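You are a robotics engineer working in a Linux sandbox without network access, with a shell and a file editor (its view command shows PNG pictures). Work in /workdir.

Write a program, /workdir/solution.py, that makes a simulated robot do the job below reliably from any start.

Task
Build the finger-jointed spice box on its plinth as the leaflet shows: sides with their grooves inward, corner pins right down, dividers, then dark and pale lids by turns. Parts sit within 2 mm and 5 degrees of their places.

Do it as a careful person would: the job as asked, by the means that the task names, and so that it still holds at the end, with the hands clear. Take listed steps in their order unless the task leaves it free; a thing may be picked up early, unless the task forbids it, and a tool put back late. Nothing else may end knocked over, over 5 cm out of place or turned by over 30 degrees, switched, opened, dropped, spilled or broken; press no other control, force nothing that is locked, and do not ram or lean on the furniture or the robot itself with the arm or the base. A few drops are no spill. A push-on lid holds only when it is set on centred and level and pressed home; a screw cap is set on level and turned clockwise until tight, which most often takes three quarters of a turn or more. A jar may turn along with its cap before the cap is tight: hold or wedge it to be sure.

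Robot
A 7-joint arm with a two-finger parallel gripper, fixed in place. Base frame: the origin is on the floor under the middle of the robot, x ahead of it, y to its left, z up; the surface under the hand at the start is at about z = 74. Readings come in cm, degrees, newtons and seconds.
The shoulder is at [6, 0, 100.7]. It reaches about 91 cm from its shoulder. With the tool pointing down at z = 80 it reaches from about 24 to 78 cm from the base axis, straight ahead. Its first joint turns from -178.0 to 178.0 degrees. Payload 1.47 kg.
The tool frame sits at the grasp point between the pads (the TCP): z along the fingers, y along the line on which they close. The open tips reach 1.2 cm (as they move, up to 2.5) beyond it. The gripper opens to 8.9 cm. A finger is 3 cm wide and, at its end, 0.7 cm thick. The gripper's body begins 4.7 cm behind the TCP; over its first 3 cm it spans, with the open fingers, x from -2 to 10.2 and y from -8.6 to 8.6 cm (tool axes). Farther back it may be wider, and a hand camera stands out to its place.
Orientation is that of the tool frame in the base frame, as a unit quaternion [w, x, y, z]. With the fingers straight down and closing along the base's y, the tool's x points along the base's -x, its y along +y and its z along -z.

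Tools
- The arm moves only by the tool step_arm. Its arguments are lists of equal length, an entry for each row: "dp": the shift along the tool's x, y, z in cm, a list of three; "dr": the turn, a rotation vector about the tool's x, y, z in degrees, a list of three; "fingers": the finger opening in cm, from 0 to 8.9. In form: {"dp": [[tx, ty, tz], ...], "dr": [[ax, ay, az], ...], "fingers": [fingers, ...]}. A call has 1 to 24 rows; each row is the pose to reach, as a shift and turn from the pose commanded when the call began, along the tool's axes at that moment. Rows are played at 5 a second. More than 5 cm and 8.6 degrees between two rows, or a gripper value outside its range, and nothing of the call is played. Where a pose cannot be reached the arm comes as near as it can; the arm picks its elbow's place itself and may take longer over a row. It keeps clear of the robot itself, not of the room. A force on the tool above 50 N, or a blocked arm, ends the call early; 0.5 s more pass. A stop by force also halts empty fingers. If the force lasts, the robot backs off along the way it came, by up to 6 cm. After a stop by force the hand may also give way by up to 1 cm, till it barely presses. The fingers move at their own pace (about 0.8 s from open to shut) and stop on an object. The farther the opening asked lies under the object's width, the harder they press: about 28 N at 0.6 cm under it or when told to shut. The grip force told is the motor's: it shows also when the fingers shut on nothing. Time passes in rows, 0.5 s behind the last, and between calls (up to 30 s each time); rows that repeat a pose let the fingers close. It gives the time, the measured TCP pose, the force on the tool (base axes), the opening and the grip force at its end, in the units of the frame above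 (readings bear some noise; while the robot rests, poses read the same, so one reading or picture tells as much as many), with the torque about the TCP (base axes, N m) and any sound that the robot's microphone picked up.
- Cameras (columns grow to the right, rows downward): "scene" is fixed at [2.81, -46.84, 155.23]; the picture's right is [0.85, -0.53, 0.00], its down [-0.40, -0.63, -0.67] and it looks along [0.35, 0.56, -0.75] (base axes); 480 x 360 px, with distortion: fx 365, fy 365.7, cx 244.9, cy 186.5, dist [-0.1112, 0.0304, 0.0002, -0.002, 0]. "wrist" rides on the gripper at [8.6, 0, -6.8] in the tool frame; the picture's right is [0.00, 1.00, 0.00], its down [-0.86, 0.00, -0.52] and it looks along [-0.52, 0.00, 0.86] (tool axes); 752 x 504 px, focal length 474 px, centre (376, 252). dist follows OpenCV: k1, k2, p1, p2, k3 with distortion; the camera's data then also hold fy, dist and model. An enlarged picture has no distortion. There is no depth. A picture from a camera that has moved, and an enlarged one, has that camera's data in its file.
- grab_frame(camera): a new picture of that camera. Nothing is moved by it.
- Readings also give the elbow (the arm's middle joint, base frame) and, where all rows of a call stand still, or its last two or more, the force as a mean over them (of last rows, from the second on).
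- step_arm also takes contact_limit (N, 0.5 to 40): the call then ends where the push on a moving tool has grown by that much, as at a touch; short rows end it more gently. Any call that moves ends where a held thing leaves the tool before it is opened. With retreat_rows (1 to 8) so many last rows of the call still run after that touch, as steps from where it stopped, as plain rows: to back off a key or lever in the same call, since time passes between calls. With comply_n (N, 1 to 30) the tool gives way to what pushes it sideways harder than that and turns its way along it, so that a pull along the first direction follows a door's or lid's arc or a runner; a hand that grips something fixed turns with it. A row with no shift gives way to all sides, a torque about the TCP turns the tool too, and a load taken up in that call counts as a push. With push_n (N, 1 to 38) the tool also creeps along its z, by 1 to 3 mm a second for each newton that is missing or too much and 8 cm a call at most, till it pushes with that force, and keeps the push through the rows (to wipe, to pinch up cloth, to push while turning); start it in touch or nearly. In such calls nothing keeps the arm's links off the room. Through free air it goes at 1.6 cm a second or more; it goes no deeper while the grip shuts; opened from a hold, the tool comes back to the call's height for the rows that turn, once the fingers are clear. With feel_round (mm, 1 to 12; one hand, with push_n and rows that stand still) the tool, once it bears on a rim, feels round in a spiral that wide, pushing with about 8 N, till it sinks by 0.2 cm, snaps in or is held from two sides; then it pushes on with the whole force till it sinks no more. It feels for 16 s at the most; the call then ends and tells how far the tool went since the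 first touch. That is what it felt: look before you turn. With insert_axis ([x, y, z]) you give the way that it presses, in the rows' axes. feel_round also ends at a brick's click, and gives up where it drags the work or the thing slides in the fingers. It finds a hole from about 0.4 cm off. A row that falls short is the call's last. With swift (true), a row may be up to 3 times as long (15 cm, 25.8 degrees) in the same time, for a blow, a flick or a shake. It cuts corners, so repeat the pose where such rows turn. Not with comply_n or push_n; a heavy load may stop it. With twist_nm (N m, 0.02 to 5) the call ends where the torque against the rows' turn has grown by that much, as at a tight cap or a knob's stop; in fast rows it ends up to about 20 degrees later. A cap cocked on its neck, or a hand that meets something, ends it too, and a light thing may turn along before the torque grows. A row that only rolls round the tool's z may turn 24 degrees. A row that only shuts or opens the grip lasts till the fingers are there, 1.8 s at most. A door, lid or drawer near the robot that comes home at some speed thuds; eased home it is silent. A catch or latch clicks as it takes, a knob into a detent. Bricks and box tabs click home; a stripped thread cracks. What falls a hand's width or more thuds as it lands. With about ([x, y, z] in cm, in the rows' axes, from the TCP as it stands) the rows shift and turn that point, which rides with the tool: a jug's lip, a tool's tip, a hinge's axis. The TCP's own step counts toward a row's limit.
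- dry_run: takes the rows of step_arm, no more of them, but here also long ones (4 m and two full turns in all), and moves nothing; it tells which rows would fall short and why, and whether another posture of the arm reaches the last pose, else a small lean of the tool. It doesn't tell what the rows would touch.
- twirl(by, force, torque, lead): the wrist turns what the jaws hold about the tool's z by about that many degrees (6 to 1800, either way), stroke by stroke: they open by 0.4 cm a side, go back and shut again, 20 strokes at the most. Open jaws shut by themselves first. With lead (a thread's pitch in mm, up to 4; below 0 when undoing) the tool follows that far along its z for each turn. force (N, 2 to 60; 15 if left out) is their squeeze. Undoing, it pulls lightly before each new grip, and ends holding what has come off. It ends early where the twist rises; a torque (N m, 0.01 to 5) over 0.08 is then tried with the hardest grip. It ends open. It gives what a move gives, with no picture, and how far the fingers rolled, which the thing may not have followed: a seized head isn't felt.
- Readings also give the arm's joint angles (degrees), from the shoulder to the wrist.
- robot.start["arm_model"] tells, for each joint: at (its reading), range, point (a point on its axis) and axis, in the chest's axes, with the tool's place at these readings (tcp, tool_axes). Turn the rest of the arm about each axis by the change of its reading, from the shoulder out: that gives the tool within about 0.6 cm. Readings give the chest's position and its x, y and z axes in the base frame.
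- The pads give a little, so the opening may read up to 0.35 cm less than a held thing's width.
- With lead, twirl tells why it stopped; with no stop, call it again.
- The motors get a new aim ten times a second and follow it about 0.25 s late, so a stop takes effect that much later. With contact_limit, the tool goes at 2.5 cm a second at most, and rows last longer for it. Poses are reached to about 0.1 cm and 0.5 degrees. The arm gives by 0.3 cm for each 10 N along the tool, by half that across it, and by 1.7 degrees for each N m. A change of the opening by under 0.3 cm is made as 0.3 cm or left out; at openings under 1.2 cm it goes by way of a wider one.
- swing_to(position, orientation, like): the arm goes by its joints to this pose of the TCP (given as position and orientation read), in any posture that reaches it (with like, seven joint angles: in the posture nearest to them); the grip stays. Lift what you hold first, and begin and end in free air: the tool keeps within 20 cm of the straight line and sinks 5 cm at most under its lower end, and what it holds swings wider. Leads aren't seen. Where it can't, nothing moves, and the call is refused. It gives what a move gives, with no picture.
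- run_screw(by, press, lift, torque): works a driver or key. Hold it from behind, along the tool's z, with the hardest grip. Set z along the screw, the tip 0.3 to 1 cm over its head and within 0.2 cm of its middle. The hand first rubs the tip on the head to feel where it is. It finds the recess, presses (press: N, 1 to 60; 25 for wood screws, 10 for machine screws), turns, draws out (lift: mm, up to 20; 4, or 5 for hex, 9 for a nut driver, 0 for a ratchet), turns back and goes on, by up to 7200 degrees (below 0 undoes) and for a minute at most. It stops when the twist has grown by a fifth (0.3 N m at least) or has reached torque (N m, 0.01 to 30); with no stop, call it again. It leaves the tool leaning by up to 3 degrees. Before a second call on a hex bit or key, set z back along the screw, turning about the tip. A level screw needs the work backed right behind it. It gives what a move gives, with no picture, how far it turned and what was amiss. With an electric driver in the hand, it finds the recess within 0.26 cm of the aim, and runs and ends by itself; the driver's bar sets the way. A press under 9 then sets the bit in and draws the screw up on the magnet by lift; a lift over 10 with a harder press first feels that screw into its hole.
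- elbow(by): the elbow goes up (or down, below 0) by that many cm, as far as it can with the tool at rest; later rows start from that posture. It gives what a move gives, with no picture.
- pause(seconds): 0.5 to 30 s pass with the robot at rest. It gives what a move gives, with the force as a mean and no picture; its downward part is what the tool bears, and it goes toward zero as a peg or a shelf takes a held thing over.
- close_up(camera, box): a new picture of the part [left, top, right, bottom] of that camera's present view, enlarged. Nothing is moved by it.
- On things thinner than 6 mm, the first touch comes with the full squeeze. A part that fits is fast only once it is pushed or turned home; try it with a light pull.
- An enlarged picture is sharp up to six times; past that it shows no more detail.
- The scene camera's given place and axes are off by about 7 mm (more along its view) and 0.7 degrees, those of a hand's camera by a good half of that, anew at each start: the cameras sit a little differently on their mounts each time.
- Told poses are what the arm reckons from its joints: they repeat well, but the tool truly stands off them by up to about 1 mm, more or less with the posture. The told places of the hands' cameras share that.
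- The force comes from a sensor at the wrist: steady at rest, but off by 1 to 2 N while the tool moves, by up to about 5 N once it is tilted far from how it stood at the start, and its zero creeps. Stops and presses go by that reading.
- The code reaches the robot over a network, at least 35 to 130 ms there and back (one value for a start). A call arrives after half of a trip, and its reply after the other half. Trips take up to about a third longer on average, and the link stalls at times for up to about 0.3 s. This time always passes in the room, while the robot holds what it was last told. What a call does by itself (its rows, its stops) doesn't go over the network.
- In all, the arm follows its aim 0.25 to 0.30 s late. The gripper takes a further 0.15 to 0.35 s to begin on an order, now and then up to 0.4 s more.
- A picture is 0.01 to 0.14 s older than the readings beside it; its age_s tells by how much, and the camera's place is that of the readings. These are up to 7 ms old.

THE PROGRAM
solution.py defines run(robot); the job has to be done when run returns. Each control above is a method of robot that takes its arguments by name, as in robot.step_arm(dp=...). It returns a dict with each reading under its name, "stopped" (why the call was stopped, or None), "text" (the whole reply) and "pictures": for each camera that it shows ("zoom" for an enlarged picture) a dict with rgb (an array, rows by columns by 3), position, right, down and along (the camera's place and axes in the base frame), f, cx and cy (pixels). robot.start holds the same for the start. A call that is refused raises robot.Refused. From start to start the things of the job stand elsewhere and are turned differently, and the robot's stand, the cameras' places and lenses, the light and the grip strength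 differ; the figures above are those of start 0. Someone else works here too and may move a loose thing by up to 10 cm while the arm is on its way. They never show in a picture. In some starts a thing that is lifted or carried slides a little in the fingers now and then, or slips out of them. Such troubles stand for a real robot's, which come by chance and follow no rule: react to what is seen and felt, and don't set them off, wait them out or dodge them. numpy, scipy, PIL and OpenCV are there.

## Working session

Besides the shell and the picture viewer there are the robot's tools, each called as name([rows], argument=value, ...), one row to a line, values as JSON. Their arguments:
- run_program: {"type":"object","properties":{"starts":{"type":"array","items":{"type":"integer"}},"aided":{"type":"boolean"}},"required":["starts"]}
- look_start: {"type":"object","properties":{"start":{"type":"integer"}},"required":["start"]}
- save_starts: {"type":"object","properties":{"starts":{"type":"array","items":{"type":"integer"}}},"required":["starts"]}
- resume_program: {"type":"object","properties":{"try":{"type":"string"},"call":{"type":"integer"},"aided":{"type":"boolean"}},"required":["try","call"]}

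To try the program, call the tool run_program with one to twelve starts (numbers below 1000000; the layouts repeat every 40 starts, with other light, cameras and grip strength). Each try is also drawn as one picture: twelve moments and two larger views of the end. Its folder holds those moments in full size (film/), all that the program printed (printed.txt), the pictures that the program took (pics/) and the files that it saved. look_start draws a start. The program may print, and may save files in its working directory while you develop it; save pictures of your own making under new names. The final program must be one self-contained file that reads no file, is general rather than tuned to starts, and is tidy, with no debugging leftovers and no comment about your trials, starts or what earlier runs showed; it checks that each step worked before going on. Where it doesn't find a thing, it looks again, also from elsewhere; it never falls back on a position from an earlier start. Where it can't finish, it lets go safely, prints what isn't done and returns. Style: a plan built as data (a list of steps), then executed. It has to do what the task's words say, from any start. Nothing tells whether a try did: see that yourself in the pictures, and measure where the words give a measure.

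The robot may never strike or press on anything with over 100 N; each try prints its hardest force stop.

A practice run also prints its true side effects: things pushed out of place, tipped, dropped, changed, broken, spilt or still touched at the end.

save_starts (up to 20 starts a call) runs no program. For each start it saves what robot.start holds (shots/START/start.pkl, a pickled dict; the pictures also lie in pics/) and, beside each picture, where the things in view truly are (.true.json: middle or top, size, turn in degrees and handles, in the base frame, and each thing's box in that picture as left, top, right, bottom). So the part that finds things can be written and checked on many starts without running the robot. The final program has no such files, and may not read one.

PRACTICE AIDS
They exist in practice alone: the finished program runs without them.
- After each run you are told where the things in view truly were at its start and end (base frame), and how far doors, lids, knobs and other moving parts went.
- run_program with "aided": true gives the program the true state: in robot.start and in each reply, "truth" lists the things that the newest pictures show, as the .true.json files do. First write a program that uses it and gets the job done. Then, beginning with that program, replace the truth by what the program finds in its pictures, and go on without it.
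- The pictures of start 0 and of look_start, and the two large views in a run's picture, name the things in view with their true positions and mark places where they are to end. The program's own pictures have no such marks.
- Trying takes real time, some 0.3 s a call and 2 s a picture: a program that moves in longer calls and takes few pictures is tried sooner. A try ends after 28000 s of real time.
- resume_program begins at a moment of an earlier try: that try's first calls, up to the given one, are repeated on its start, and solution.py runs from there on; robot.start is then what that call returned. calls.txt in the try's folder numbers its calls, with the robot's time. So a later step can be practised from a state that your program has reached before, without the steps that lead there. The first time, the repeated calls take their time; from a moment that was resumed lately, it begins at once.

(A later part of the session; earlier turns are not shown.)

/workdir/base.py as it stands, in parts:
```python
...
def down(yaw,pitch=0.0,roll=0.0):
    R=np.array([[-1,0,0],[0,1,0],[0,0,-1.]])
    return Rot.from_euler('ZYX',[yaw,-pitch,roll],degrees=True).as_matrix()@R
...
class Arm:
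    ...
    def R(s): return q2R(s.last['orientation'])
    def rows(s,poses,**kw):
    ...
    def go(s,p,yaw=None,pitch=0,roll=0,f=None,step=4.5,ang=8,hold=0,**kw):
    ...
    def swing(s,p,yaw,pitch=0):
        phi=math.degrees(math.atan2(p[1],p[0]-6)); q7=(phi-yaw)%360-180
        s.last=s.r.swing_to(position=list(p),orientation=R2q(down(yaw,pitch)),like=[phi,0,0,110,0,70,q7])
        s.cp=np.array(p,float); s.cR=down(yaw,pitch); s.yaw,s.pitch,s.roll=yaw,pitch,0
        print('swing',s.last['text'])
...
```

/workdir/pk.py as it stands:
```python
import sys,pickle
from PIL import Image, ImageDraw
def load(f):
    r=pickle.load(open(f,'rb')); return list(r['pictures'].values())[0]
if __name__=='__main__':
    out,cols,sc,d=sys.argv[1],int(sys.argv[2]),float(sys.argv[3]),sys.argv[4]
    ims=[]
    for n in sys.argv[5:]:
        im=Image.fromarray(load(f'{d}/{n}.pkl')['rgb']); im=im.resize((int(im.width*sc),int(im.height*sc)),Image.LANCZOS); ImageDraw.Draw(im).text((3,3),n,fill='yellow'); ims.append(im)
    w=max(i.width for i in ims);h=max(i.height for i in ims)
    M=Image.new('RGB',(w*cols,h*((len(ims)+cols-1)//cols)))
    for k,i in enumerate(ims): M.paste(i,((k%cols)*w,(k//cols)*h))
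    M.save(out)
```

```bash
cd /workdir; grep -E "^(trim|refused|\{|P )" runs/006_start1/printed.txt | cut -c1-220; python3 pk.py pics/a.png 4 1 runs/006_start1 pin_show0 pin_show1 cd_show0 cd_show1 cd_show2 lid_a0 lid_a1 lid_b0 lid_c0 ss_a0 ss_a1 ss_b0 ss_c0 ls_a0 ls_a1 ls_a2 ld_a0 ld_a1 ld_a2
```

```text
P [ 28.6794  39.3126 112.6932]
trim [0.03, 0, 0] [0, 0, 0] [41.84, 20.36, 88.81] [0.0, 1.0, 0.0, -0.001] None
trim [0, 0.03, 0] [0, 0, 0] [41.83, 20.35, 88.81] [0.0, 1.0, 0.0, -0.001] None
trim [0, 0, 0.03] [0, 0, 0] [41.84, 20.36, 88.81] [0.0, 1.0, 0.0, -0.001] None
trim [0.03, 0, 0] [0, 0, 0] [41.9, 20.26, 88.81] [0.0, 1.0, 0.0, -0.001] None
trim [0, 0.03, 0] [0, 0, 0] [41.89, 20.27, 88.81] [0.0, 1.0, 0.0, -0.001] None
trim [0, 0, 0.03] [0, 0, 0] [41.9, 20.27, 88.81] [0.0, 1.0, 0.0, -0.001] None
trim [0.03, 0, 0] [0, 0, 0] [41.89, 20.26, 88.73] [0.0, 1.0, 0.0, -0.001] None
trim [0, 0.03, 0] [0, 0, 0] [41.89, 20.26, 88.74] [0.0, 1.0, 0.0, -0.001] (array([-0.0015, -1.    , -0.0016]), array([-0.5193,  0.0022, -0.8546]))
trim [0, 0, 0] [0, 0, 0.15] [41.89, 20.26, 88.74] [0.0, 1.0, 0.0, -0.001] (array([-0.0015, -1.    , -0.0016]), array([-0.5193,  0.0022, -0.8546]))
trim [0, 0, 0] [0.15, 0, 0] [41.89, 20.26, 88.74] [0.0, 1.0, 0.0, -0.001] (array([-0.0015, -1.    , -0.0016]), array([-0.5193,  0.0022, -0.8546]))
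trim [0, 0, 0] [0, 0.15, 0] [41.89, 20.26, 88.74] [0.0, 1.0, 0.0, -0.001] (array([-0.0015, -1.    , -0.0016]), array([-0.5193,  0.0022, -0.8546]))
trim [0, 0, 0] [0, 0, 0.15] [41.89, 20.26, 88.74] [0.0, 1.0, 0.0, -0.001] (array([-0.0015, -1.    , -0.0016]), array([-0.5193,  0.0022, -0.8546]))
trim [0, 0, 0] [0.15, 0, 0] [41.89, 20.25, 88.74] [-0.003, 1.0, -0.005, 0.003] (array([-0.0106, -0.9999, -0.0068]), array([-0.5131,  0.0112, -0.8582]))
trim [0, 0, 0] [0, 0.15, 0] [41.89, 20.25, 88.74] [-0.003, 1.0, -0.004, 0.003] (array([-0.0103, -0.9999, -0.0068]), array([-0.5129,  0.0111, -0.8583]))
refused it found no way there; nothing moved
refused it found no way there; nothing moved
refused it found no way there; nothing moved
refused it found no way there; nothing movedTraceback (most recent call last):
  File "/workdir/pk.py", line 9, in <module>
    im=Image.fromarray(load(f'{d}/{n}.pkl')['rgb']); im=im.resize((int(im.width*sc),int(im.height*sc)),Image.LANCZOS); ImageDraw.Draw(im).text((3,3),n,fill='yellow'); ims.append(im)
                       ~~~~^^^^^^^^^^^^^^^^
  File "/workdir/pk.py", line 4, in load
    r=pickle.load(open(f,'rb')); return list(r['pictures'].values())[0]
                  ~~~~^^^^^^^^
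FileNotFoundError: [Errno 2] No such file or directory: 'runs/006_start1/lid_b0.pkl'
```

View /workdir/pics/a.png

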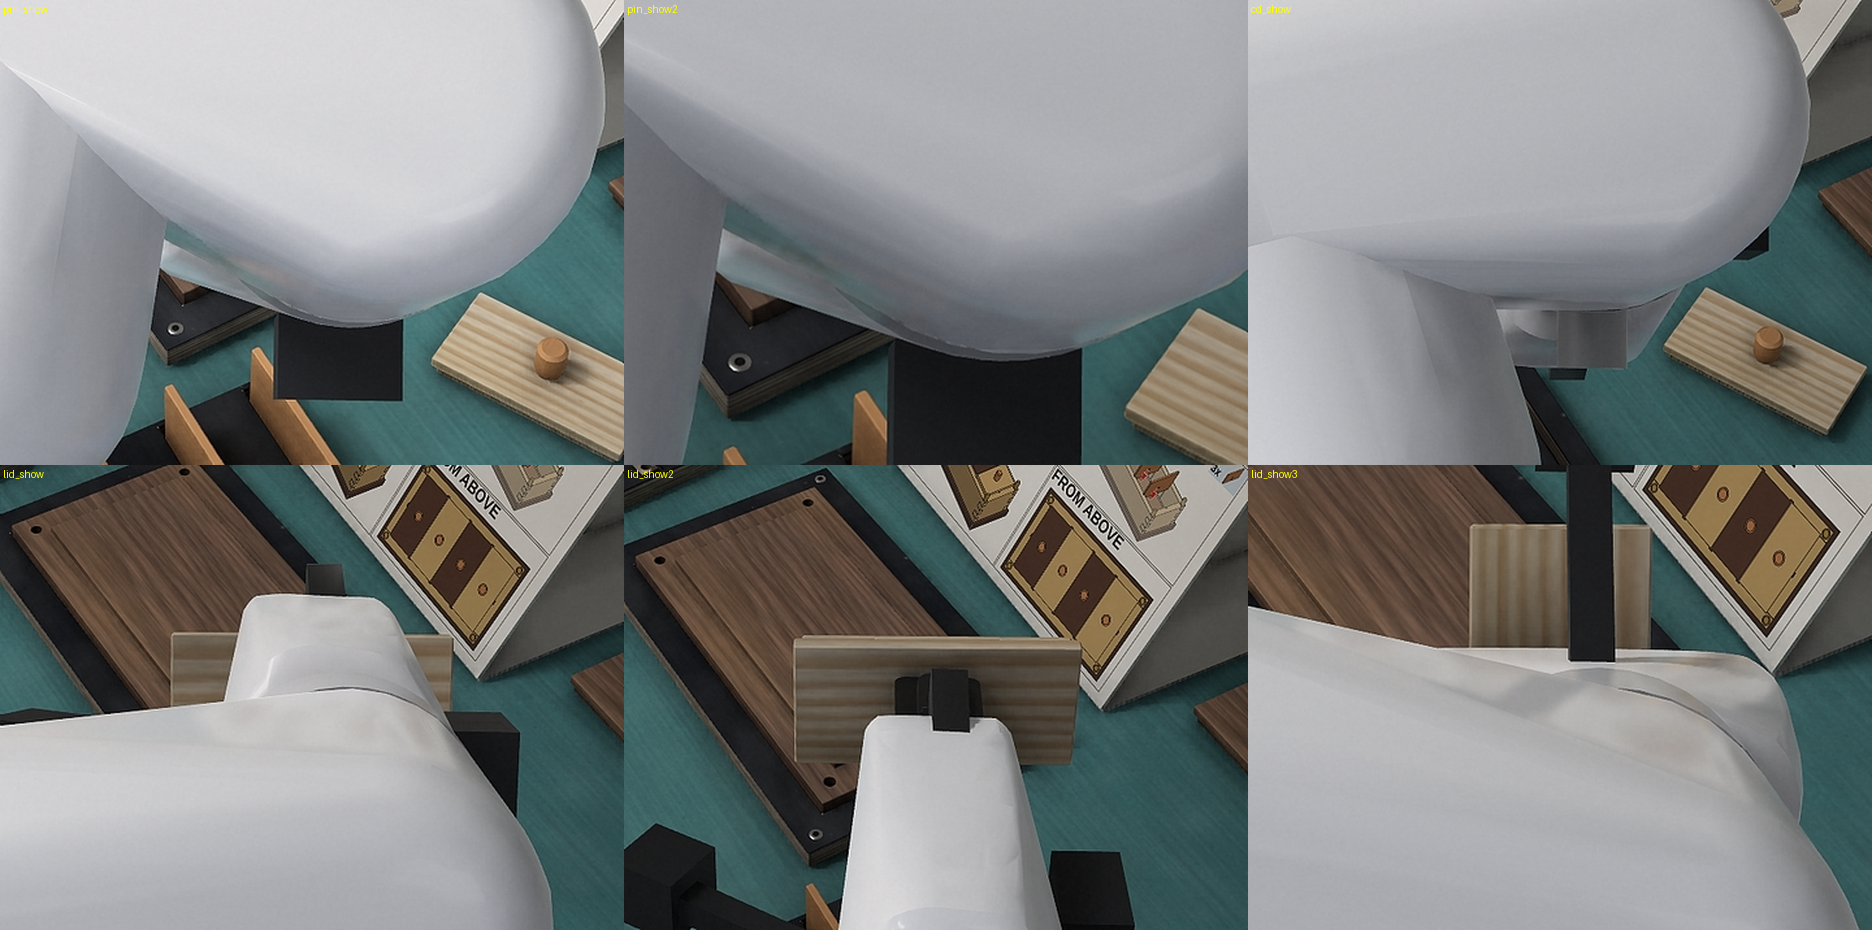

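```bash
cd /workdir; ls runs/006_start1/*.pkl | xargs -n1 basename | tr '\n' ' '; python3 pk.py pics/a.png 4 1 runs/006_start1 $(cd runs/006_start1; ls pin_show* cd_show* lid_* ss_* ls_a? ls_a?.pkl ld_a?.pkl 2>/dev/null | sed 's/.pkl//')
```

```text
cd_show0.pkl cd_show1.pkl cd_show2.pkl ld_a0.pkl ld_a1.pkl ld_a2.pkl ld_above.pkl ld_held.pkl lid_a0.pkl lid_a1.pkl ls_a0.pkl ls_a1.pkl ls_a2.pkl ls_above.pkl ls_held.pkl pin_show0.pkl pin_show1.pkl pl0.pkl pl1.pkl pl2.pkl pl3.pkl pl4.pkl pl5.pkl pl6.pkl pl7.pkl pl8.pkl pl_first.pkl plz0.pkl plz1.pkl plz2.pkl plz3.pkl ss_a0.pkl ss_a1.pkl x.pkl 
```

View /workdir/pics/a.png

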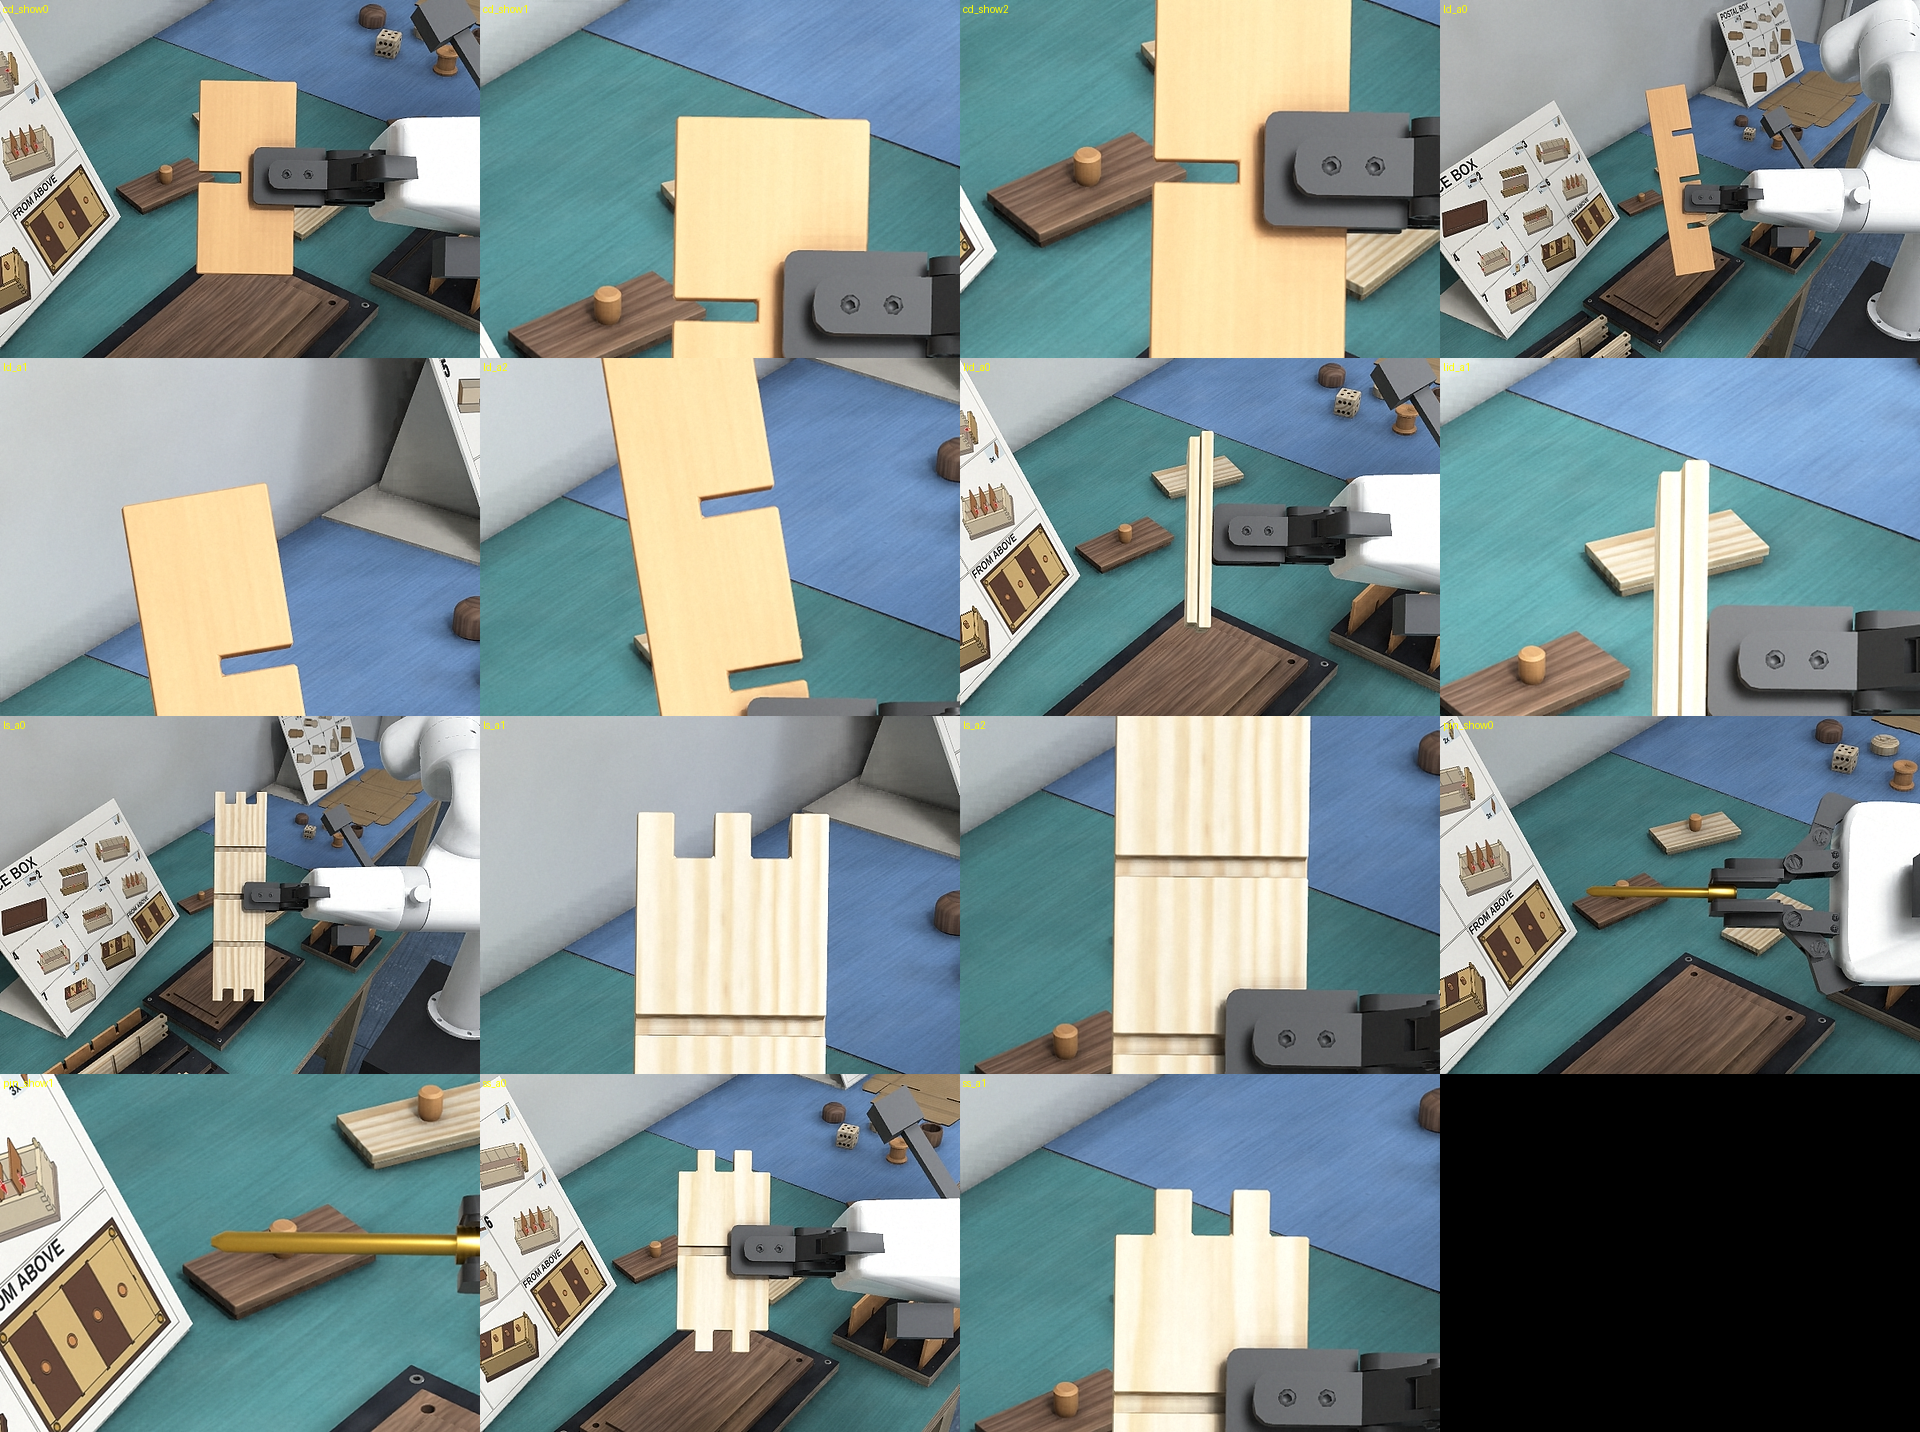

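```bash
cd /workdir; cat base.py > solution.py; cat >> solution.py <<'E'
def run(robot):
    a=Arm(robot)
    a.swing([44,20,95],180); a.go([44,20,90],180,hold=2)
    p0=a.cp.copy()
    def st(tag,dp,dr,**kw):
        p=p0+dp; R=Rot.from_rotvec(dr,degrees=True).as_matrix()@down(180)
        a.rows([(p,R,8.9)],**kw)
        print(tag,np.round(dp,3),np.round(dr,2),'->',(a.p-p0).round(2),Rot.from_matrix(a.R@down(180).T).as_rotvec(degrees=True).round(2),a.last['t'])
    z=np.zeros(3)
    for k in range(22): st('A',np.array([.02*k,0,0]),z)
    for k in range(22,-1,-2): st('A',np.array([.02*k,0,0]),z)
    for k in range(6):
        st('B-',np.array([0,0,1.]),z); st('B',z,z)
    for k in range(6):
        st('Bx-',np.array([(-1)**k*.5,0,0]),z); st('Bx',z,z)
    for k in range(20): st('C',z,np.array([0,0,.1*k]))
    for k in range(6):
        st('D-',z,np.array([0,0,3.*(-1)**k])); st('D',z,z)
    for k in range(10): st('E',np.array([0,.03*k,0]),z,contact_limit=5)
    for k in range(10): st('F',np.array([0,.3,0]),np.array([0,0,.15*k]),contact_limit=5)
E
```

```text
(no output)
```

run_program(starts=[1])

```text
start 1: the program ran to its end; ended at 96 s after 112 calls; force stops 0; side effects: none; picture: runs/007_start1/film.png
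truly, at the start (base frame, cm): long finger-jointed side middle [42.5, 51.5, 77.4], turned 84.0 degrees; short finger-jointed side middle [31.2, 52.6, 77.4], turned 84.0 degrees; long finger-jointed side middle [48.2, 50.9, 77.4], turned 84.0 degrees; short finger-jointed side middle [36.9, 52.0, 77.4], turned 84.0 degrees; long divider middle [53.7, 50.4, 76.7], turned -96.0 degrees; cross divider middle [29.1, -4.9, 77.1], turned -91.0 degrees; cross divider middle [33.9, -4.9, 77.1], turned -91.0 degrees; cross divider middle [38.7, -5.0, 77.1], turned -91.0 degrees; brass corner pin middle [34.4, -16.5, 78.8], turned -91.0 degrees; brass corner pin middle [39.2, -16.6, 78.8], turned -91.0 degrees; brass corner pin middle [34.3, -21.3, 78.8], turned -91.0 degrees; brass corner pin middle [39.1, -21.4, 78.8], turned -91.0 degrees; walnut bay lid middle [68.6, 1.0, 75.6], turned -105.0 degrees; pine bay lid middle [52.5, -5.7, 75.6], turned -93.0 degrees; walnut bay lid middle [49.1, -26.1, 75.6], turned 138.0 degrees; pine bay lid middle [70.7, -17.0, 75.6], turned -118.0 degrees
truly, at the end (base frame, cm): long finger-jointed side middle [42.5, 51.5, 77.4], turned 84.0 degrees; short finger-jointed side middle [31.2, 52.6, 77.4], turned 84.0 degrees; long finger-jointed side middle [48.2, 50.9, 77.4], turned 84.0 degrees; short finger-jointed side middle [36.9, 52.0, 77.4], turned 84.0 degrees; long divider middle [53.7, 50.4, 76.7], turned -96.0 degrees; cross divider middle [29.1, -4.9, 77.1], turned -91.0 degrees; cross divider middle [33.9, -4.9, 77.1], turned -91.0 degrees; cross divider middle [38.7, -5.0, 77.1], turned -91.0 degrees; brass corner pin middle [34.4, -16.5, 78.8], turned -91.0 degrees; brass corner pin middle [39.2, -16.6, 78.8], turned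 -91.0 degrees; brass corner pin middle [34.3, -21.3, 78.8], turned -91.0 degrees; brass corner pin middle [39.1, -21.4, 78.8], turned -91.0 degrees; walnut bay lid middle [68.6, 1.0, 75.6], turned -105.0 degrees; pine bay lid middle [52.5, -5.7, 75.6], turned -93.0 degrees; walnut bay lid middle [49.1, -26.1, 75.6], turned 138.0 degrees; walnut plinth middle [46.8, 20.3, 75.8], turned -90.0 degrees
0.01] [-0.11  0.    1.49] 68.4
C [0. 0. 0.] [0.  0.  1.9] -> [-0.03 -0.01 -0.01] [-0.11  0.    1.95] 69.2
D- [0. 0. 0.] [0. 0. 3.] -> [-0.03 -0.01 -0.01] [-0.11  0.    2.98] 70.1
D [0. 0. 0.] [0. 0. 0.] -> [-0.03 -0.02 -0.01] [-0.11  0.   -0.11] 70.9
D- [0. 0. 0.] [ 0.  0. -3.] -> [-0.03 -0.02 -0.01] [-0.11  0.   -2.86] 71.7
D [0. 0. 0.] [0. 0. 0.] -> [-0.03 -0.02  0.  ] [-0.11  0.    0.  ] 72.5
D- [0. 0. 0.] [0. 0. 3.] -> [-0.03 -0.02  0.  ] [-0.11  0.    2.86] 73.4
D [0. 0. 0.] [0. 0. 0.] -> [-0.03 -0.02  0.  ] [-0.11  0.    0.23] 74.2
D- [0. 0. 0.] [ 0.  0. -3.] -> [-0.03 -0.02  0.  ] [-0.11  0.   -2.98] 75.0
D [0. 0. 0.] [0. 0. 0.] -> [-0.02 -0.02  0.  ] [-0.11  0.    0.11] 75.8
D- [0. 0. 0.] [0. 0. 3.] -> [-0.02 -0.02  0.  ] [-0.11  0.    2.98] 76.7
D [0. 0. 0.] [0. 0. 0.] -> [-0.02 -0.02  0.01] [-0.11  0.    0.23] 77.5
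D- [0. 0. 0.] [ 0.  0. -3.] -> [-0.02 -0.02  0.01] [-0.11  0.   -3.09] 78.3
D [0. 0. 0.] [0. 0. 0.] -> [-0.02 -0.02  0.01] [-0.11  0.    0.  ] 79.1
E [0. 0. 0.] [0. 0. 0.] -> [-0.02 -0.02  0.01] [-0.11  0.   -0.11] 80.0
E [0.   0.03 0.  ] [0. 0. 0.] -> [-0.02 -0.02  0.01] [-0.11  0.   -0.11] 80.8
E [0.   0.06 0.  ] [0. 0. 0.] -> [0.   0.11 0.03] [-0.11  0.   -0.11] 81.8
E [0.   0.09 0.  ] [0. 0. 0.] -> [0.   0.11 0.03] [-0.11  0.   -0.11] 82.6
E [0.   0.12 0.  ] [0. 0. 0.] -> [0.   0.11 0.03] [-0.11  0.   -0.11] 83.5
E [0.   0.15 0.  ] [0. 0. 0.] -> [0.   0.11 0.03] [-0.11  0.   -0.11] 84.3
E [0.   0.18 0.  ] [0. 0. 0.] -> [0.   0.11 0.03] [-0.11  0.   -0.11] 85.1
E [0.   0.21 0.  ] [0. 0. 0.] -> [-0.06  0.22  0.04] [-0.11  0.   -0.11] 85.9
E [0.   0.24 0.  ] [0. 0. 0.] -> [0.03 0.26 0.02] [-0.11  0.   -0.11] 86.8
E [0.   0.27 0.  ] [0. 0. 0.] -> [0.04 0.26 0.02] [-0.11  0.   -0.11] 87.6
F [0.  0.3 0. ] [0. 0. 0.] -> [0.03 0.26 0.02] [-0.11  0.   -0.11] 88.4
F [0.  0.3 0. ] [0.   0.   0.15] -> [0.04 0.26 0.02] [-0.11  0.   -0.11] 89.2
F [0.  0.3 0. ] [0.  0.  0.3] -> [0.03 0.26 0.02] [-0.11  0.    0.34] 90.0
F [0.  0.3 0. ] [0.   0.   0.45] -> [0.03 0.26 0.02] [-0.11  0.    0.34] 90.9
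F [0.  0.3 0. ] [0.  0.  0.6] -> [0.03 0.26 0.02] [-0.11  0.    0.34] 91.7
F [0.  0.3 0. ] [0.   0.   0.75] -> [0.04 0.26 0.02] [-0.11  0.    1.03] 92.5
F [0.  0.3 0. ] [0.  0.  0.9] -> [0.04 0.26 0.02] [-0.11  0.    0.92] 93.3
F [0.  0.3 0. ] [0.   0.   1.05] -> [0.03 0.26 0.02] [-0.11  0.    0.92] 94.2
F [0.  0.3 0. ] [0.  0.  1.2] -> [0.04 0.26 0.02] [-0.11  0.    0.92] 95.0
F [0.  0.3 0. ] [0.   0.   1.35] -> [0.04 0.26 0.02] [-0.11  0.    1.38] 95.8
```

```bash
cd /workdir; grep -E "^(A|B|Bx|C|B-|Bx-) " runs/007_start1/printed.txt | sed 's/  */ /g' | cut -c1-80 | awk '{$NF=""; print}' | sed 's/\[0. 0. 0.\]//g'
```

```text
A   -> [-0.05 0. -0.01] [-0.11 0. 0. ] 
A [0.02 0. 0. ]  -> [-0.05 0. -0.01] [-0.11 0. 0. ] 
A [0.04 0. 0. ]  -> [ 0.06 0.06 -0.03] [-0.11 0. 0. ] 
A [0.06 0. 0. ]  -> [ 0.05 0.05 -0.02] [-0.11 0. 0. ] 
A [0.08 0. 0. ]  -> [ 0.1 -0.03 0. ] [-0.11 0. 0. ] 
A [0.1 0. 0. ]  -> [0.07 0. 0. ] [-0.11 0. 0. ] 
A [0.12 0. 0. ]  -> [0.07 0. 0. ] [-0.11 0. 0. ] 
A [0.14 0. 0. ]  -> [0.07 0. 0. ] [-0.11 0. 0. ] 
A [0.16 0. 0. ]  -> [ 0.14 0.04 -0.02] [-0.11 0. 0. ] 
A [0.18 0. 0. ]  -> [ 0.14 0.04 -0.01] [-0.11 0. 0. ] 
A [0.2 0. 0. ]  -> [ 0.21 -0.04 0. ] [-0.11 0. 0. ] 
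A [0.22 0. 0. ]  -> [ 0.18 -0.01 0. ] [-0.11 0. 0. ] 
A [0.24 0. 0. ]  -> [ 0.18 -0.01 0. ] [-0.11 0. 0. ] 
A [0.26 0. 0. ]  -> [ 0.18 -0.01 0. ] [-0.11 0. 0. ] 
A [0.28 0. 0. ]  -> [0.29 0.07 0. ] [-0.11 0. 0. ] 
A [0.3 0. 0. ]  -> [0.29 0.07 0.02] [-0.11 0. 0. ] 
A [0.32 0. 0. ]  -> [ 0.32 -0.04 0. ] [-0.11 0. 0. ] 
A [0.34 0. 0. ]  -> [ 0.3 -0.01 0. ] [-0.11 0. 0. ] 
A [0.36 0. 0. ]  -> [ 0.3 -0.01 0. ] [-0.11 0. 0. ] 
A [0.38 0. 0. ]  -> [ 0.3 -0.01 0. ] [-0.11 0. 0. ] 
A [0.4 0. 0. ]  -> [0.41 0.03 0. ] [-0.11 0. 0. ] 
A [0.42 0. 0. ]  -> [0.41 0.03 0.01] [-0.11 0. 0. ] 
A [0.44 0. 0. ]  -> [ 0.45 -0.06 0.01] [-0.11 0. 0. ] 
A [0.4 0. 0. ]  -> [ 0.42 -0.02 0. ] [-0.11 0. 0. ] 
A [0.36 0. 0. ]  -> [ 0.42 -0.02 0.01] [-0.11 0. 0. ] 
A [0.32 0. 0. ]  -> [0.27 0.02 0.03] [-0.11 0. 0. ] 
A [0.28 0. 0. ]  -> [0.27 0.01 0.02] [-0.11 0. 0. ] 
A [0.24 0. 0. ]  -> [0.27 0.01 0.03] [-0.11 0. 0. ] 
A [0.2 0. 0. ]  -> [ 0.22 -0.05 0.02]  
A [0.16 0. 0. ]  -> [0.13 0.04 0.02] [-0.11 0. 0. ] 
A [0.12 0. 0. ]  -> [0.14 0.02 0.02] [-0.11 0. 0. ] 
A [0.08 0. 0. ]  -> [ 0.09 -0.04 0.02] [-0.11 0. 0. ] 
A [0.04 0. 0. ]  -> [ 0.08 -0.04 0.01] [-0.11 0. 0. ] 
A   -> [0. 0.07 0.02] [-0.11 0. 0. ] 
B- [0. 0. 1.]  -> [-0.04 0. 0.98] [-0.11 0. 0. ] 
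B   -> [-0.04 -0.01 0.01] [-0.11 0. 0. ] 
B- [0. 0. 1.]  -> [-0.05 0.02 1.01] [-0.11 0. 0. ] 
B   -> [-0.08 -0.02 -0.04] [-0.11 0. 0. ] 
B- [0. 0. 1.]  -> [0.02 0.03 1. ] [-0.11 0. 0. ] 
B   -> [-0.02 0. 0.08] [-0.11 0. 0. ] 
B- [0. 0. 1.]  -> [-0.03 -0.01 1.02] [-0.11 0. 0. ] 
B   -> [0.05 0.02 0. ] [-0.11 0. 0. ] 
B- [0. 0. 1.]  -> [-0.02 -0.01 1. ] [-0.11 0. 0. ] 
B   -> [-0.04 -0.03 0.02] [-0.11 0. 0. ] 
B- [0. 0. 1.]  -> [-0.01 0. 0.98] [-0.11 0. 0. ] 
B   -> [-0.03 -0.03 0.02] [-0.11 0. 0. ] 
Bx- [0.5 0. 0. ]  -> [ 0.5 -0.04 0. ] [-0.11 0. 0. ] 
Bx   -> [-0.01 0.02 0.02] [-0.11 0. 0. ] 
Bx- [-0.5 0. 0. ]  -> [-0.55 0.01 0.01] [-0.11 0. 0. ] 
Bx   -> [0. 0. 0.03]  
Bx- [0.5 0. 0. ]  -> [ 0.52 -0.03 -0.03] [-0.11 0. 0. ] 
Bx   -> [-0.04 0.01 0.02] [-0. -0.11 0. ] 
Bx- [-0.5 0. 0. ]  -> [-0.55 0. -0.02] [-0.11 0. 0. ] 
Bx   -> [-0.01 -0.02 0.03]  
Bx- [0.5 0. 0. ]  -> [ 0.52 -0.03 -0.03] [-0.11 0. 0. ] 
Bx   -> [-0.03 0.01 0.03] [-0. -0.11 0. ] 
Bx- [-0.5 0. 0. ]  -> [-0.55 0.01 -0.03] [-0.11 0. 0. ] 
Bx   -> [ 0. -0.02 0.02]  
C   -> [-0.04 -0.01 -0.02] [-0.11 0. 0. ] 
C  [0. 0. 0.1] -> [-0.03 -0.01 -0.02] [-0.11 0. 0. ] 
C  [0. 0. 0.2] -> [-0.03 -0.01 -0.02] [-0.11 0. 0. ] 
C  [0. 0. 0.3] -> [-0.03 -0.01 -0.02] [-0.11 0. 0. ] 
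C  [0. 0. 0.4] -> [-0.03 -0.01 -0.01] [-0.11 0. 0.46] 
C  [0. 0. 0.5] -> [-0.03 -0.01 -0.02] [-0.11 0. 0.46] 
C  [0. 0. 0.6] -> [-0.03 -0.01 -0.01] [-0.11 0. 0.46] 
C  [0. 0. 0.7] -> [-0.03 -0.01 -0.01] [-0.11 0. 0.46] 
C  [0. 0. 0.8] -> [-0.03 -0.01 -0.02] [-0.11 0. 0.46] 
C  [0. 0. 0.9] -> [-0.03 -0.01 -0.01] [-0.11 0. 1.03] 
C  [0. 0. 1.] -> [-0.03 -0.01 -0.01] [-0.11 0. 1.03] 
C  [0. 0. 1.1] -> [-0.03 -0.01 -0.01] [-0.11 0. 1.03] 
C  [0. 0. 1.2] -> [-0.03 -0.01 -0.01] [-0.11 0. 1.03] 
C  [0. 0. 1.3] -> [-0.03 -0.01 -0.01] [-0.11 0. 1.03] 
C  [0. 0. 1.4] -> [-0.03 -0.01 -0.01] [-0.11 0. 1.49] 
C  [0. 0. 1.5] -> [-0.03 -0.01 -0.01] [-0.11 0. 1.49] 
C  [0. 0. 1.6] -> [-0.03 -0.01 -0.01] [-0.11 0. 1.49] 
C  [0. 0. 1.7] -> [-0.03 -0.01 -0.01] [-0.11 0. 1.49] 
C  [0. 0. 1.8] -> [-0.03 -0.01 -0.01] [-0.11 0. 1.49] 
C  [0. 0. 1.9] -> [-0.03 -0.01 -0.01] [-0.11 0. 1.95] 
```

```bash
cd /workdir; python3 pk.py pics/a.png 3 0.8 runs/006_start1 pl0 pl1 pl2 pl5 plz0 plz3 ls_above ls_held ld_held
```

```text
(no output)
```

View /workdir/pics/a.png

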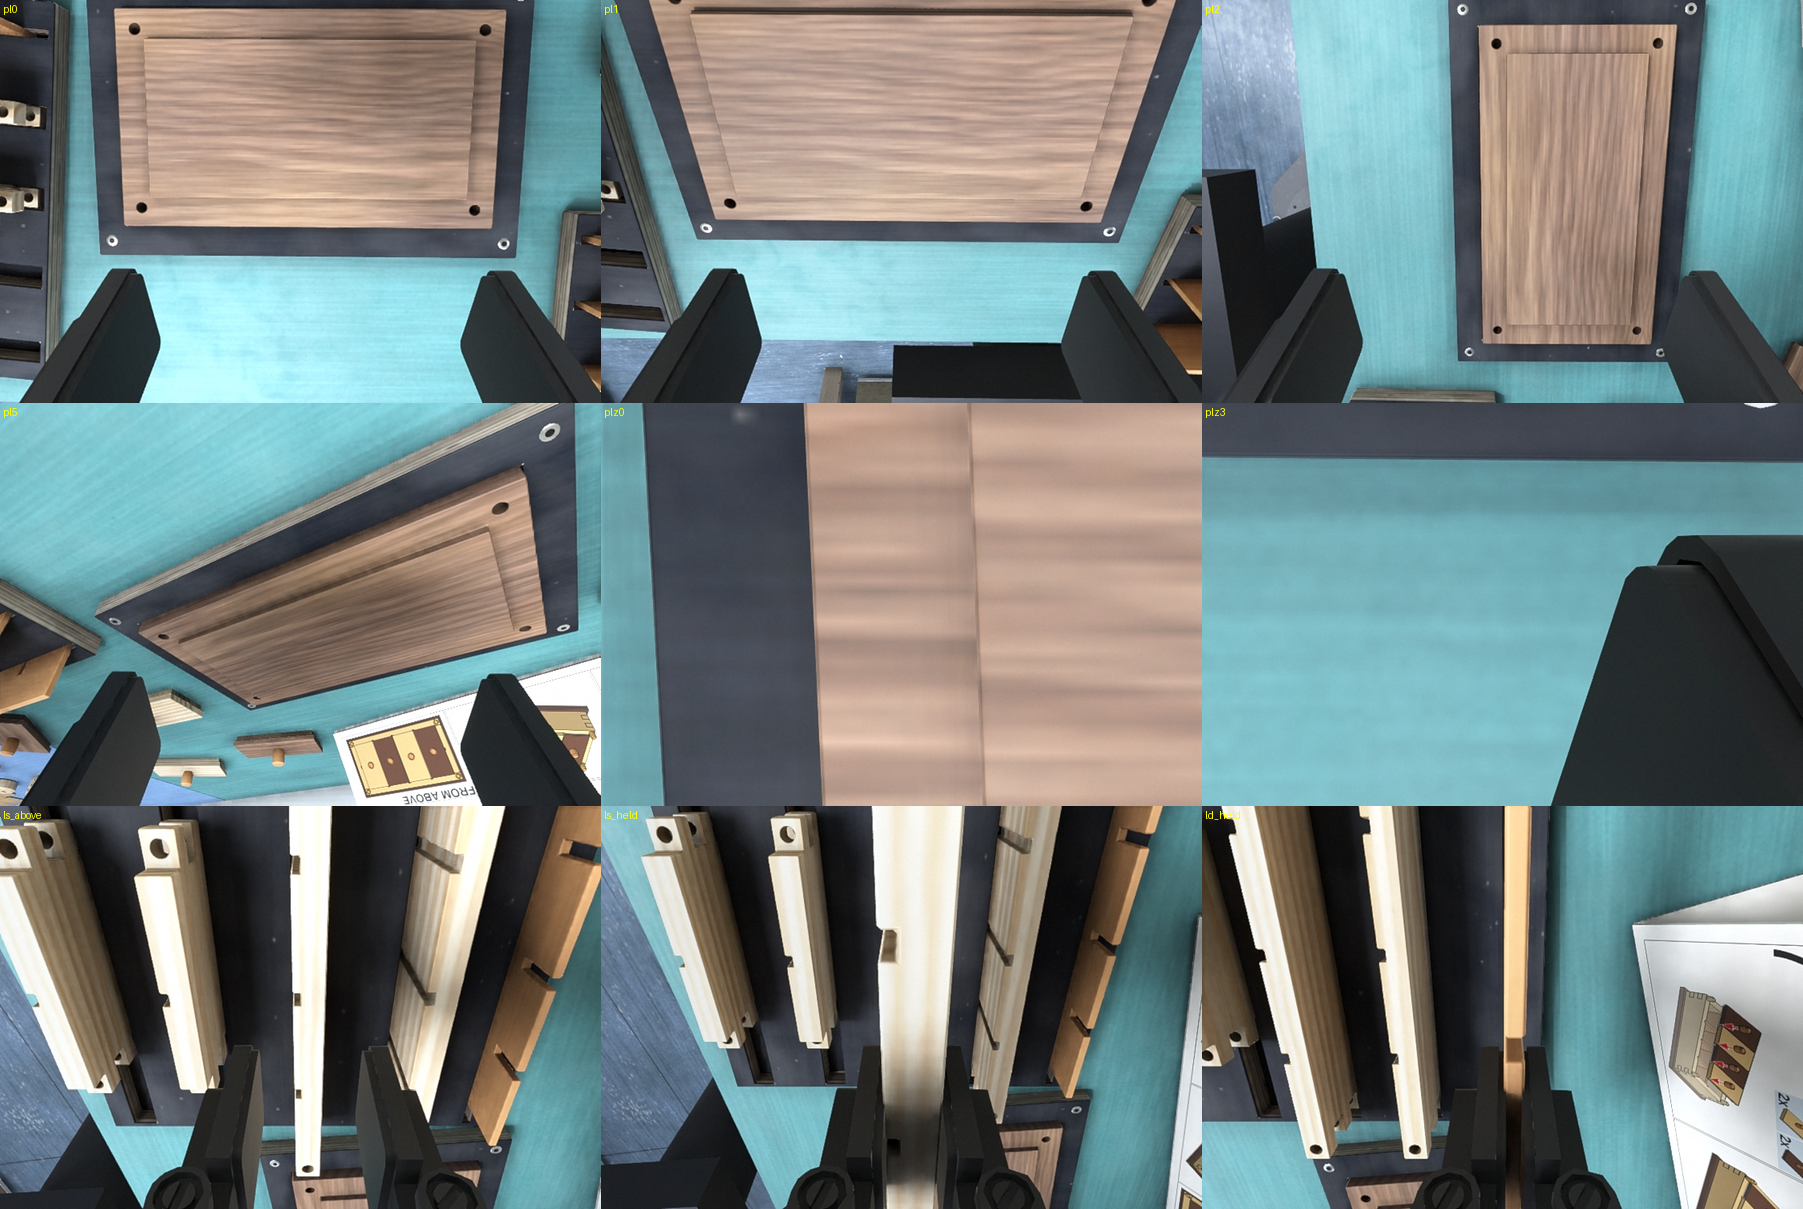

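```bash
cd /workdir; cat > prof.py <<'E'
import numpy as np,cv2,sys
from pk import load
from scipy.ndimage import map_coordinates,gaussian_filter1d
def edges(f,a,b,ch=(1,0,0),thr=8,w=2):
    im=load(f)['rgb'].astype(float)@np.array(ch,float); a=np.array(a,float);b=np.array(b,float); L=np.linalg.norm(b-a); d=(b-a)/L; n=np.array([-d[1],d[0]])
    s=np.arange(0,L,.1); P=a+s[:,None,None]*d+np.arange(-w,w+1)[None,:,None]*n
    v=map_coordinates(im,[P[...,1],P[...,0]],order=1).mean(1); g=gaussian_filter1d(v,7,order=1)*10
    k=[i for i in range(1,len(g)-1) if abs(g[i])>thr and abs(g[i])>=abs(g[i-1]) and abs(g[i])>abs(g[i+1])]
    return [(round(s[i],1),int(g[i])) for i in k]
D='runs/006_start1/'
print('ls fingers',edges(D+'ls_a1.pkl',(140,115),(370,117)))
print('ls body',edges(D+'ls_a1.pkl',(140,200),(370,202)))
for x in (175,213,255,292,330): print('ls along',x,edges(D+'ls_a1.pkl',(x,80),(x-2,350)))
print('ls grooves',edges(D+'ls_a2.pkl',(190,100),(188,355)),edges(D+'ls_a2.pkl',(140,100),(350,102)))
print('ss fingers',edges(D+'ss_a1.pkl',(140,135),(370,137)))
print('ss body',edges(D+'ss_a1.pkl',(140,200),(370,202)))
for x in (175,213,252,292,330): print('ss along',x,edges(D+'ss_a1.pkl',(x,90),(x-2,355)))
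print('cd',edges(D+'cd_show2.pkl',(180,60),(410,62)),edges(D+'cd_show2.pkl',(215,130),(215,220)),edges(D+'cd_show2.pkl',(180,171),(300,172)))
print('cd len',edges(D+'cd_show0.pkl',(215,60),(212,300)),edges(D+'cd_show0.pkl',(180,110),(320,112)))
print('ld',edges(D+'ld_a2.pkl',(110,90),(320,56)),edges(D+'ld_a2.pkl',(255,90),(300,355)),edges(D+'ld_a2.pkl',(120,166),(300,136)))
print('ld end',edges(D+'ld_a1.pkl',(243,100),(286,350)))
print('lid',edges(D+'lid_a1.pkl',(190,150),(290,151)),edges(D+'lid_a1.pkl',(229,80),(229,160)),edges(D+'lid_a1.pkl',(255,80),(255,160)))
print('pin',edges(D+'pin_show1.pkl',(380,150),(380,190),(1,0,-1)),edges(D+'pin_show1.pkl',(472,145),(472,200),(1,0,-1)))
for n in ['ls_a1','lid_a1','pin_show1','cd_show2','ld_a2']:
    import pickle; r=pickle.load(open(D+n+'.pkl','rb')); p=r['pictures']['zoom']; print(n,p['f']/((np.array(r['state']['position'])-p['position'])@p['along']))
from PIL import Image
M=Image.new('RGB',(1800,900))
for k,(n,b) in enumerate([('lid_a1',(190,90,290,190)),('pin_show1',(200,130,300,230)),('pin_show0',(250,130,330,210)),('ls_a1',(140,80,260,200)),('cd_show2',(180,120,300,240)),('ld_a2',(200,100,320,220)),('lid_a1',(50,260,150,360)),('ss_a1',(140,90,260,210))]):
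    M.paste(Image.fromarray(load(D+n+'.pkl')['rgb']).crop(b).resize((450,450),Image.BICUBIC),((k%4)*450,(k//4)*450))
M.save('pics/a.png')
E
python3 prof.py | sed 's/np.float64//g'
```

```text
ls fingers [((15.9), -20), ((17.7), 59), ((53.6), -34), ((92.9), -14), ((94.9), 58), ((130.4), -61), ((167.6), 18), ((171.7), 64), ((208.4), -87)]
ls body [((16.4), 69), ((207.4), -78)]
ls along 175 [((15.9), 33), ((217.6), -66), ((221.9), 36), ((237.8), -30), ((239.6), 39)]
ls along 213 [((61.7), 46), ((217.8), -67), ((222.3), 37), ((237.9), -16), ((239.7), 32)]
ls along 255 [((16.5), 45), ((218.4), -64), ((223.1), 26), ((226.2), 13), ((239.7), 15)]
ls along 292 [((29.6), -10), ((62.2), 71), ((218.7), -67), ((223.4), 31), ((226.4), 16), ((240.5), 15)]
ls along 330 [((7.5), 16), ((14.8), -19), ((17.0), 72), ((219.1), -61), ((226.0), 24), ((239.1), -16), ((240.8), 22)]
ls grooves [((38.7), -61), ((43.6), 28), ((46.5), 12), ((59.0), -11), ((60.9), 18), ((216.7), -57), ((221.0), 35), ((237.1), -14), ((238.8), 26)] [((15.4), 62), ((208.6), -70)]
ss fingers [((52.7), 16), ((55.4), 58), ((91.5), -73), ((129.9), -14), ((132.9), 65), ((169.4), -65)]
ss body [((14.7), 67), ((208.0), -75)]
ss along 175 [((15.9), -23), ((18.2), 12), ((70.4), 85), ((227.0), -59), ((231.1), 33), ((247.4), -15), ((249.3), 19)]
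ss along 213 [((24.8), 61), ((227.6), -65), ((231.6), 34), ((235.1), 13), ((247.5), -12), ((249.5), 21)]
ss along 252 [((43.8), -26), ((46.0), 16), ((71.2), 76), ((227.9), -75), ((232.0), 21), ((249.6), 46)]
ss along 292 [((25.5), 65), ((183.6), -61)]
ss along 330 [((72.0), 68), ((183.9), -59), ((224.5), -29), ((226.5), 21), ((229.6), -26), ((233.8), 8), ((237.3), 13), ((239.5), -8), ((242.1), 17), ((260.0), -31)]
cd [((8.8), 10), ((15.8), 54), ((209.6), -71)] [((28.8), -51), ((45.6), -16), ((51.9), 60)] [((45.5), -18), ((95.7), 11), ((99.1), 57), ((114.2), -20), ((117.8), -12)]
cd len [((20.1), 73), ((110.6), -89), ((115.4), 11), ((117.6), -10), ((122.2), 71), ((212.7), -54)] [((17.3), 12), ((19.7), 69), ((115.6), -83)]
ld [((24.9), -17), ((27.2), 51), ((175.7), -63)] [((42.5), -52), ((46.4), 15), ((63.3), 45), ((218.2), -67), ((221.4), 12), ((239.2), 56), ((252.4), -50)] [((26.9), 24), ((29.6), 51), ((101.1), -51)]
ld end [((27.8), 24), ((190.6), -54), ((194.5), 12), ((211.3), 51)]
lid [((24.8), 36), ((30.1), 26), ((50.3), -26), ((54.4), 28), ((78.4), -62), ((93.2), 8)] [((9.9), -35), ((12.2), 17), ((33.0), 63)] [((19.2), -28), ((21.4), 76)]
pin [((8.9), 43), ((14.1), 14), ((20.0), -9), ((29.8), -32)] [((15.6), 21), ((19.0), -40), ((25.0), 39), ((30.1), -15), ((36.8), -15)]
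ls_a1 30.959458252376802
lid_a1 34.34142948924992
pin_show1 34.7405412770993
cd_show2 34.671657260044334
ld_a2 31.22745905954104
```

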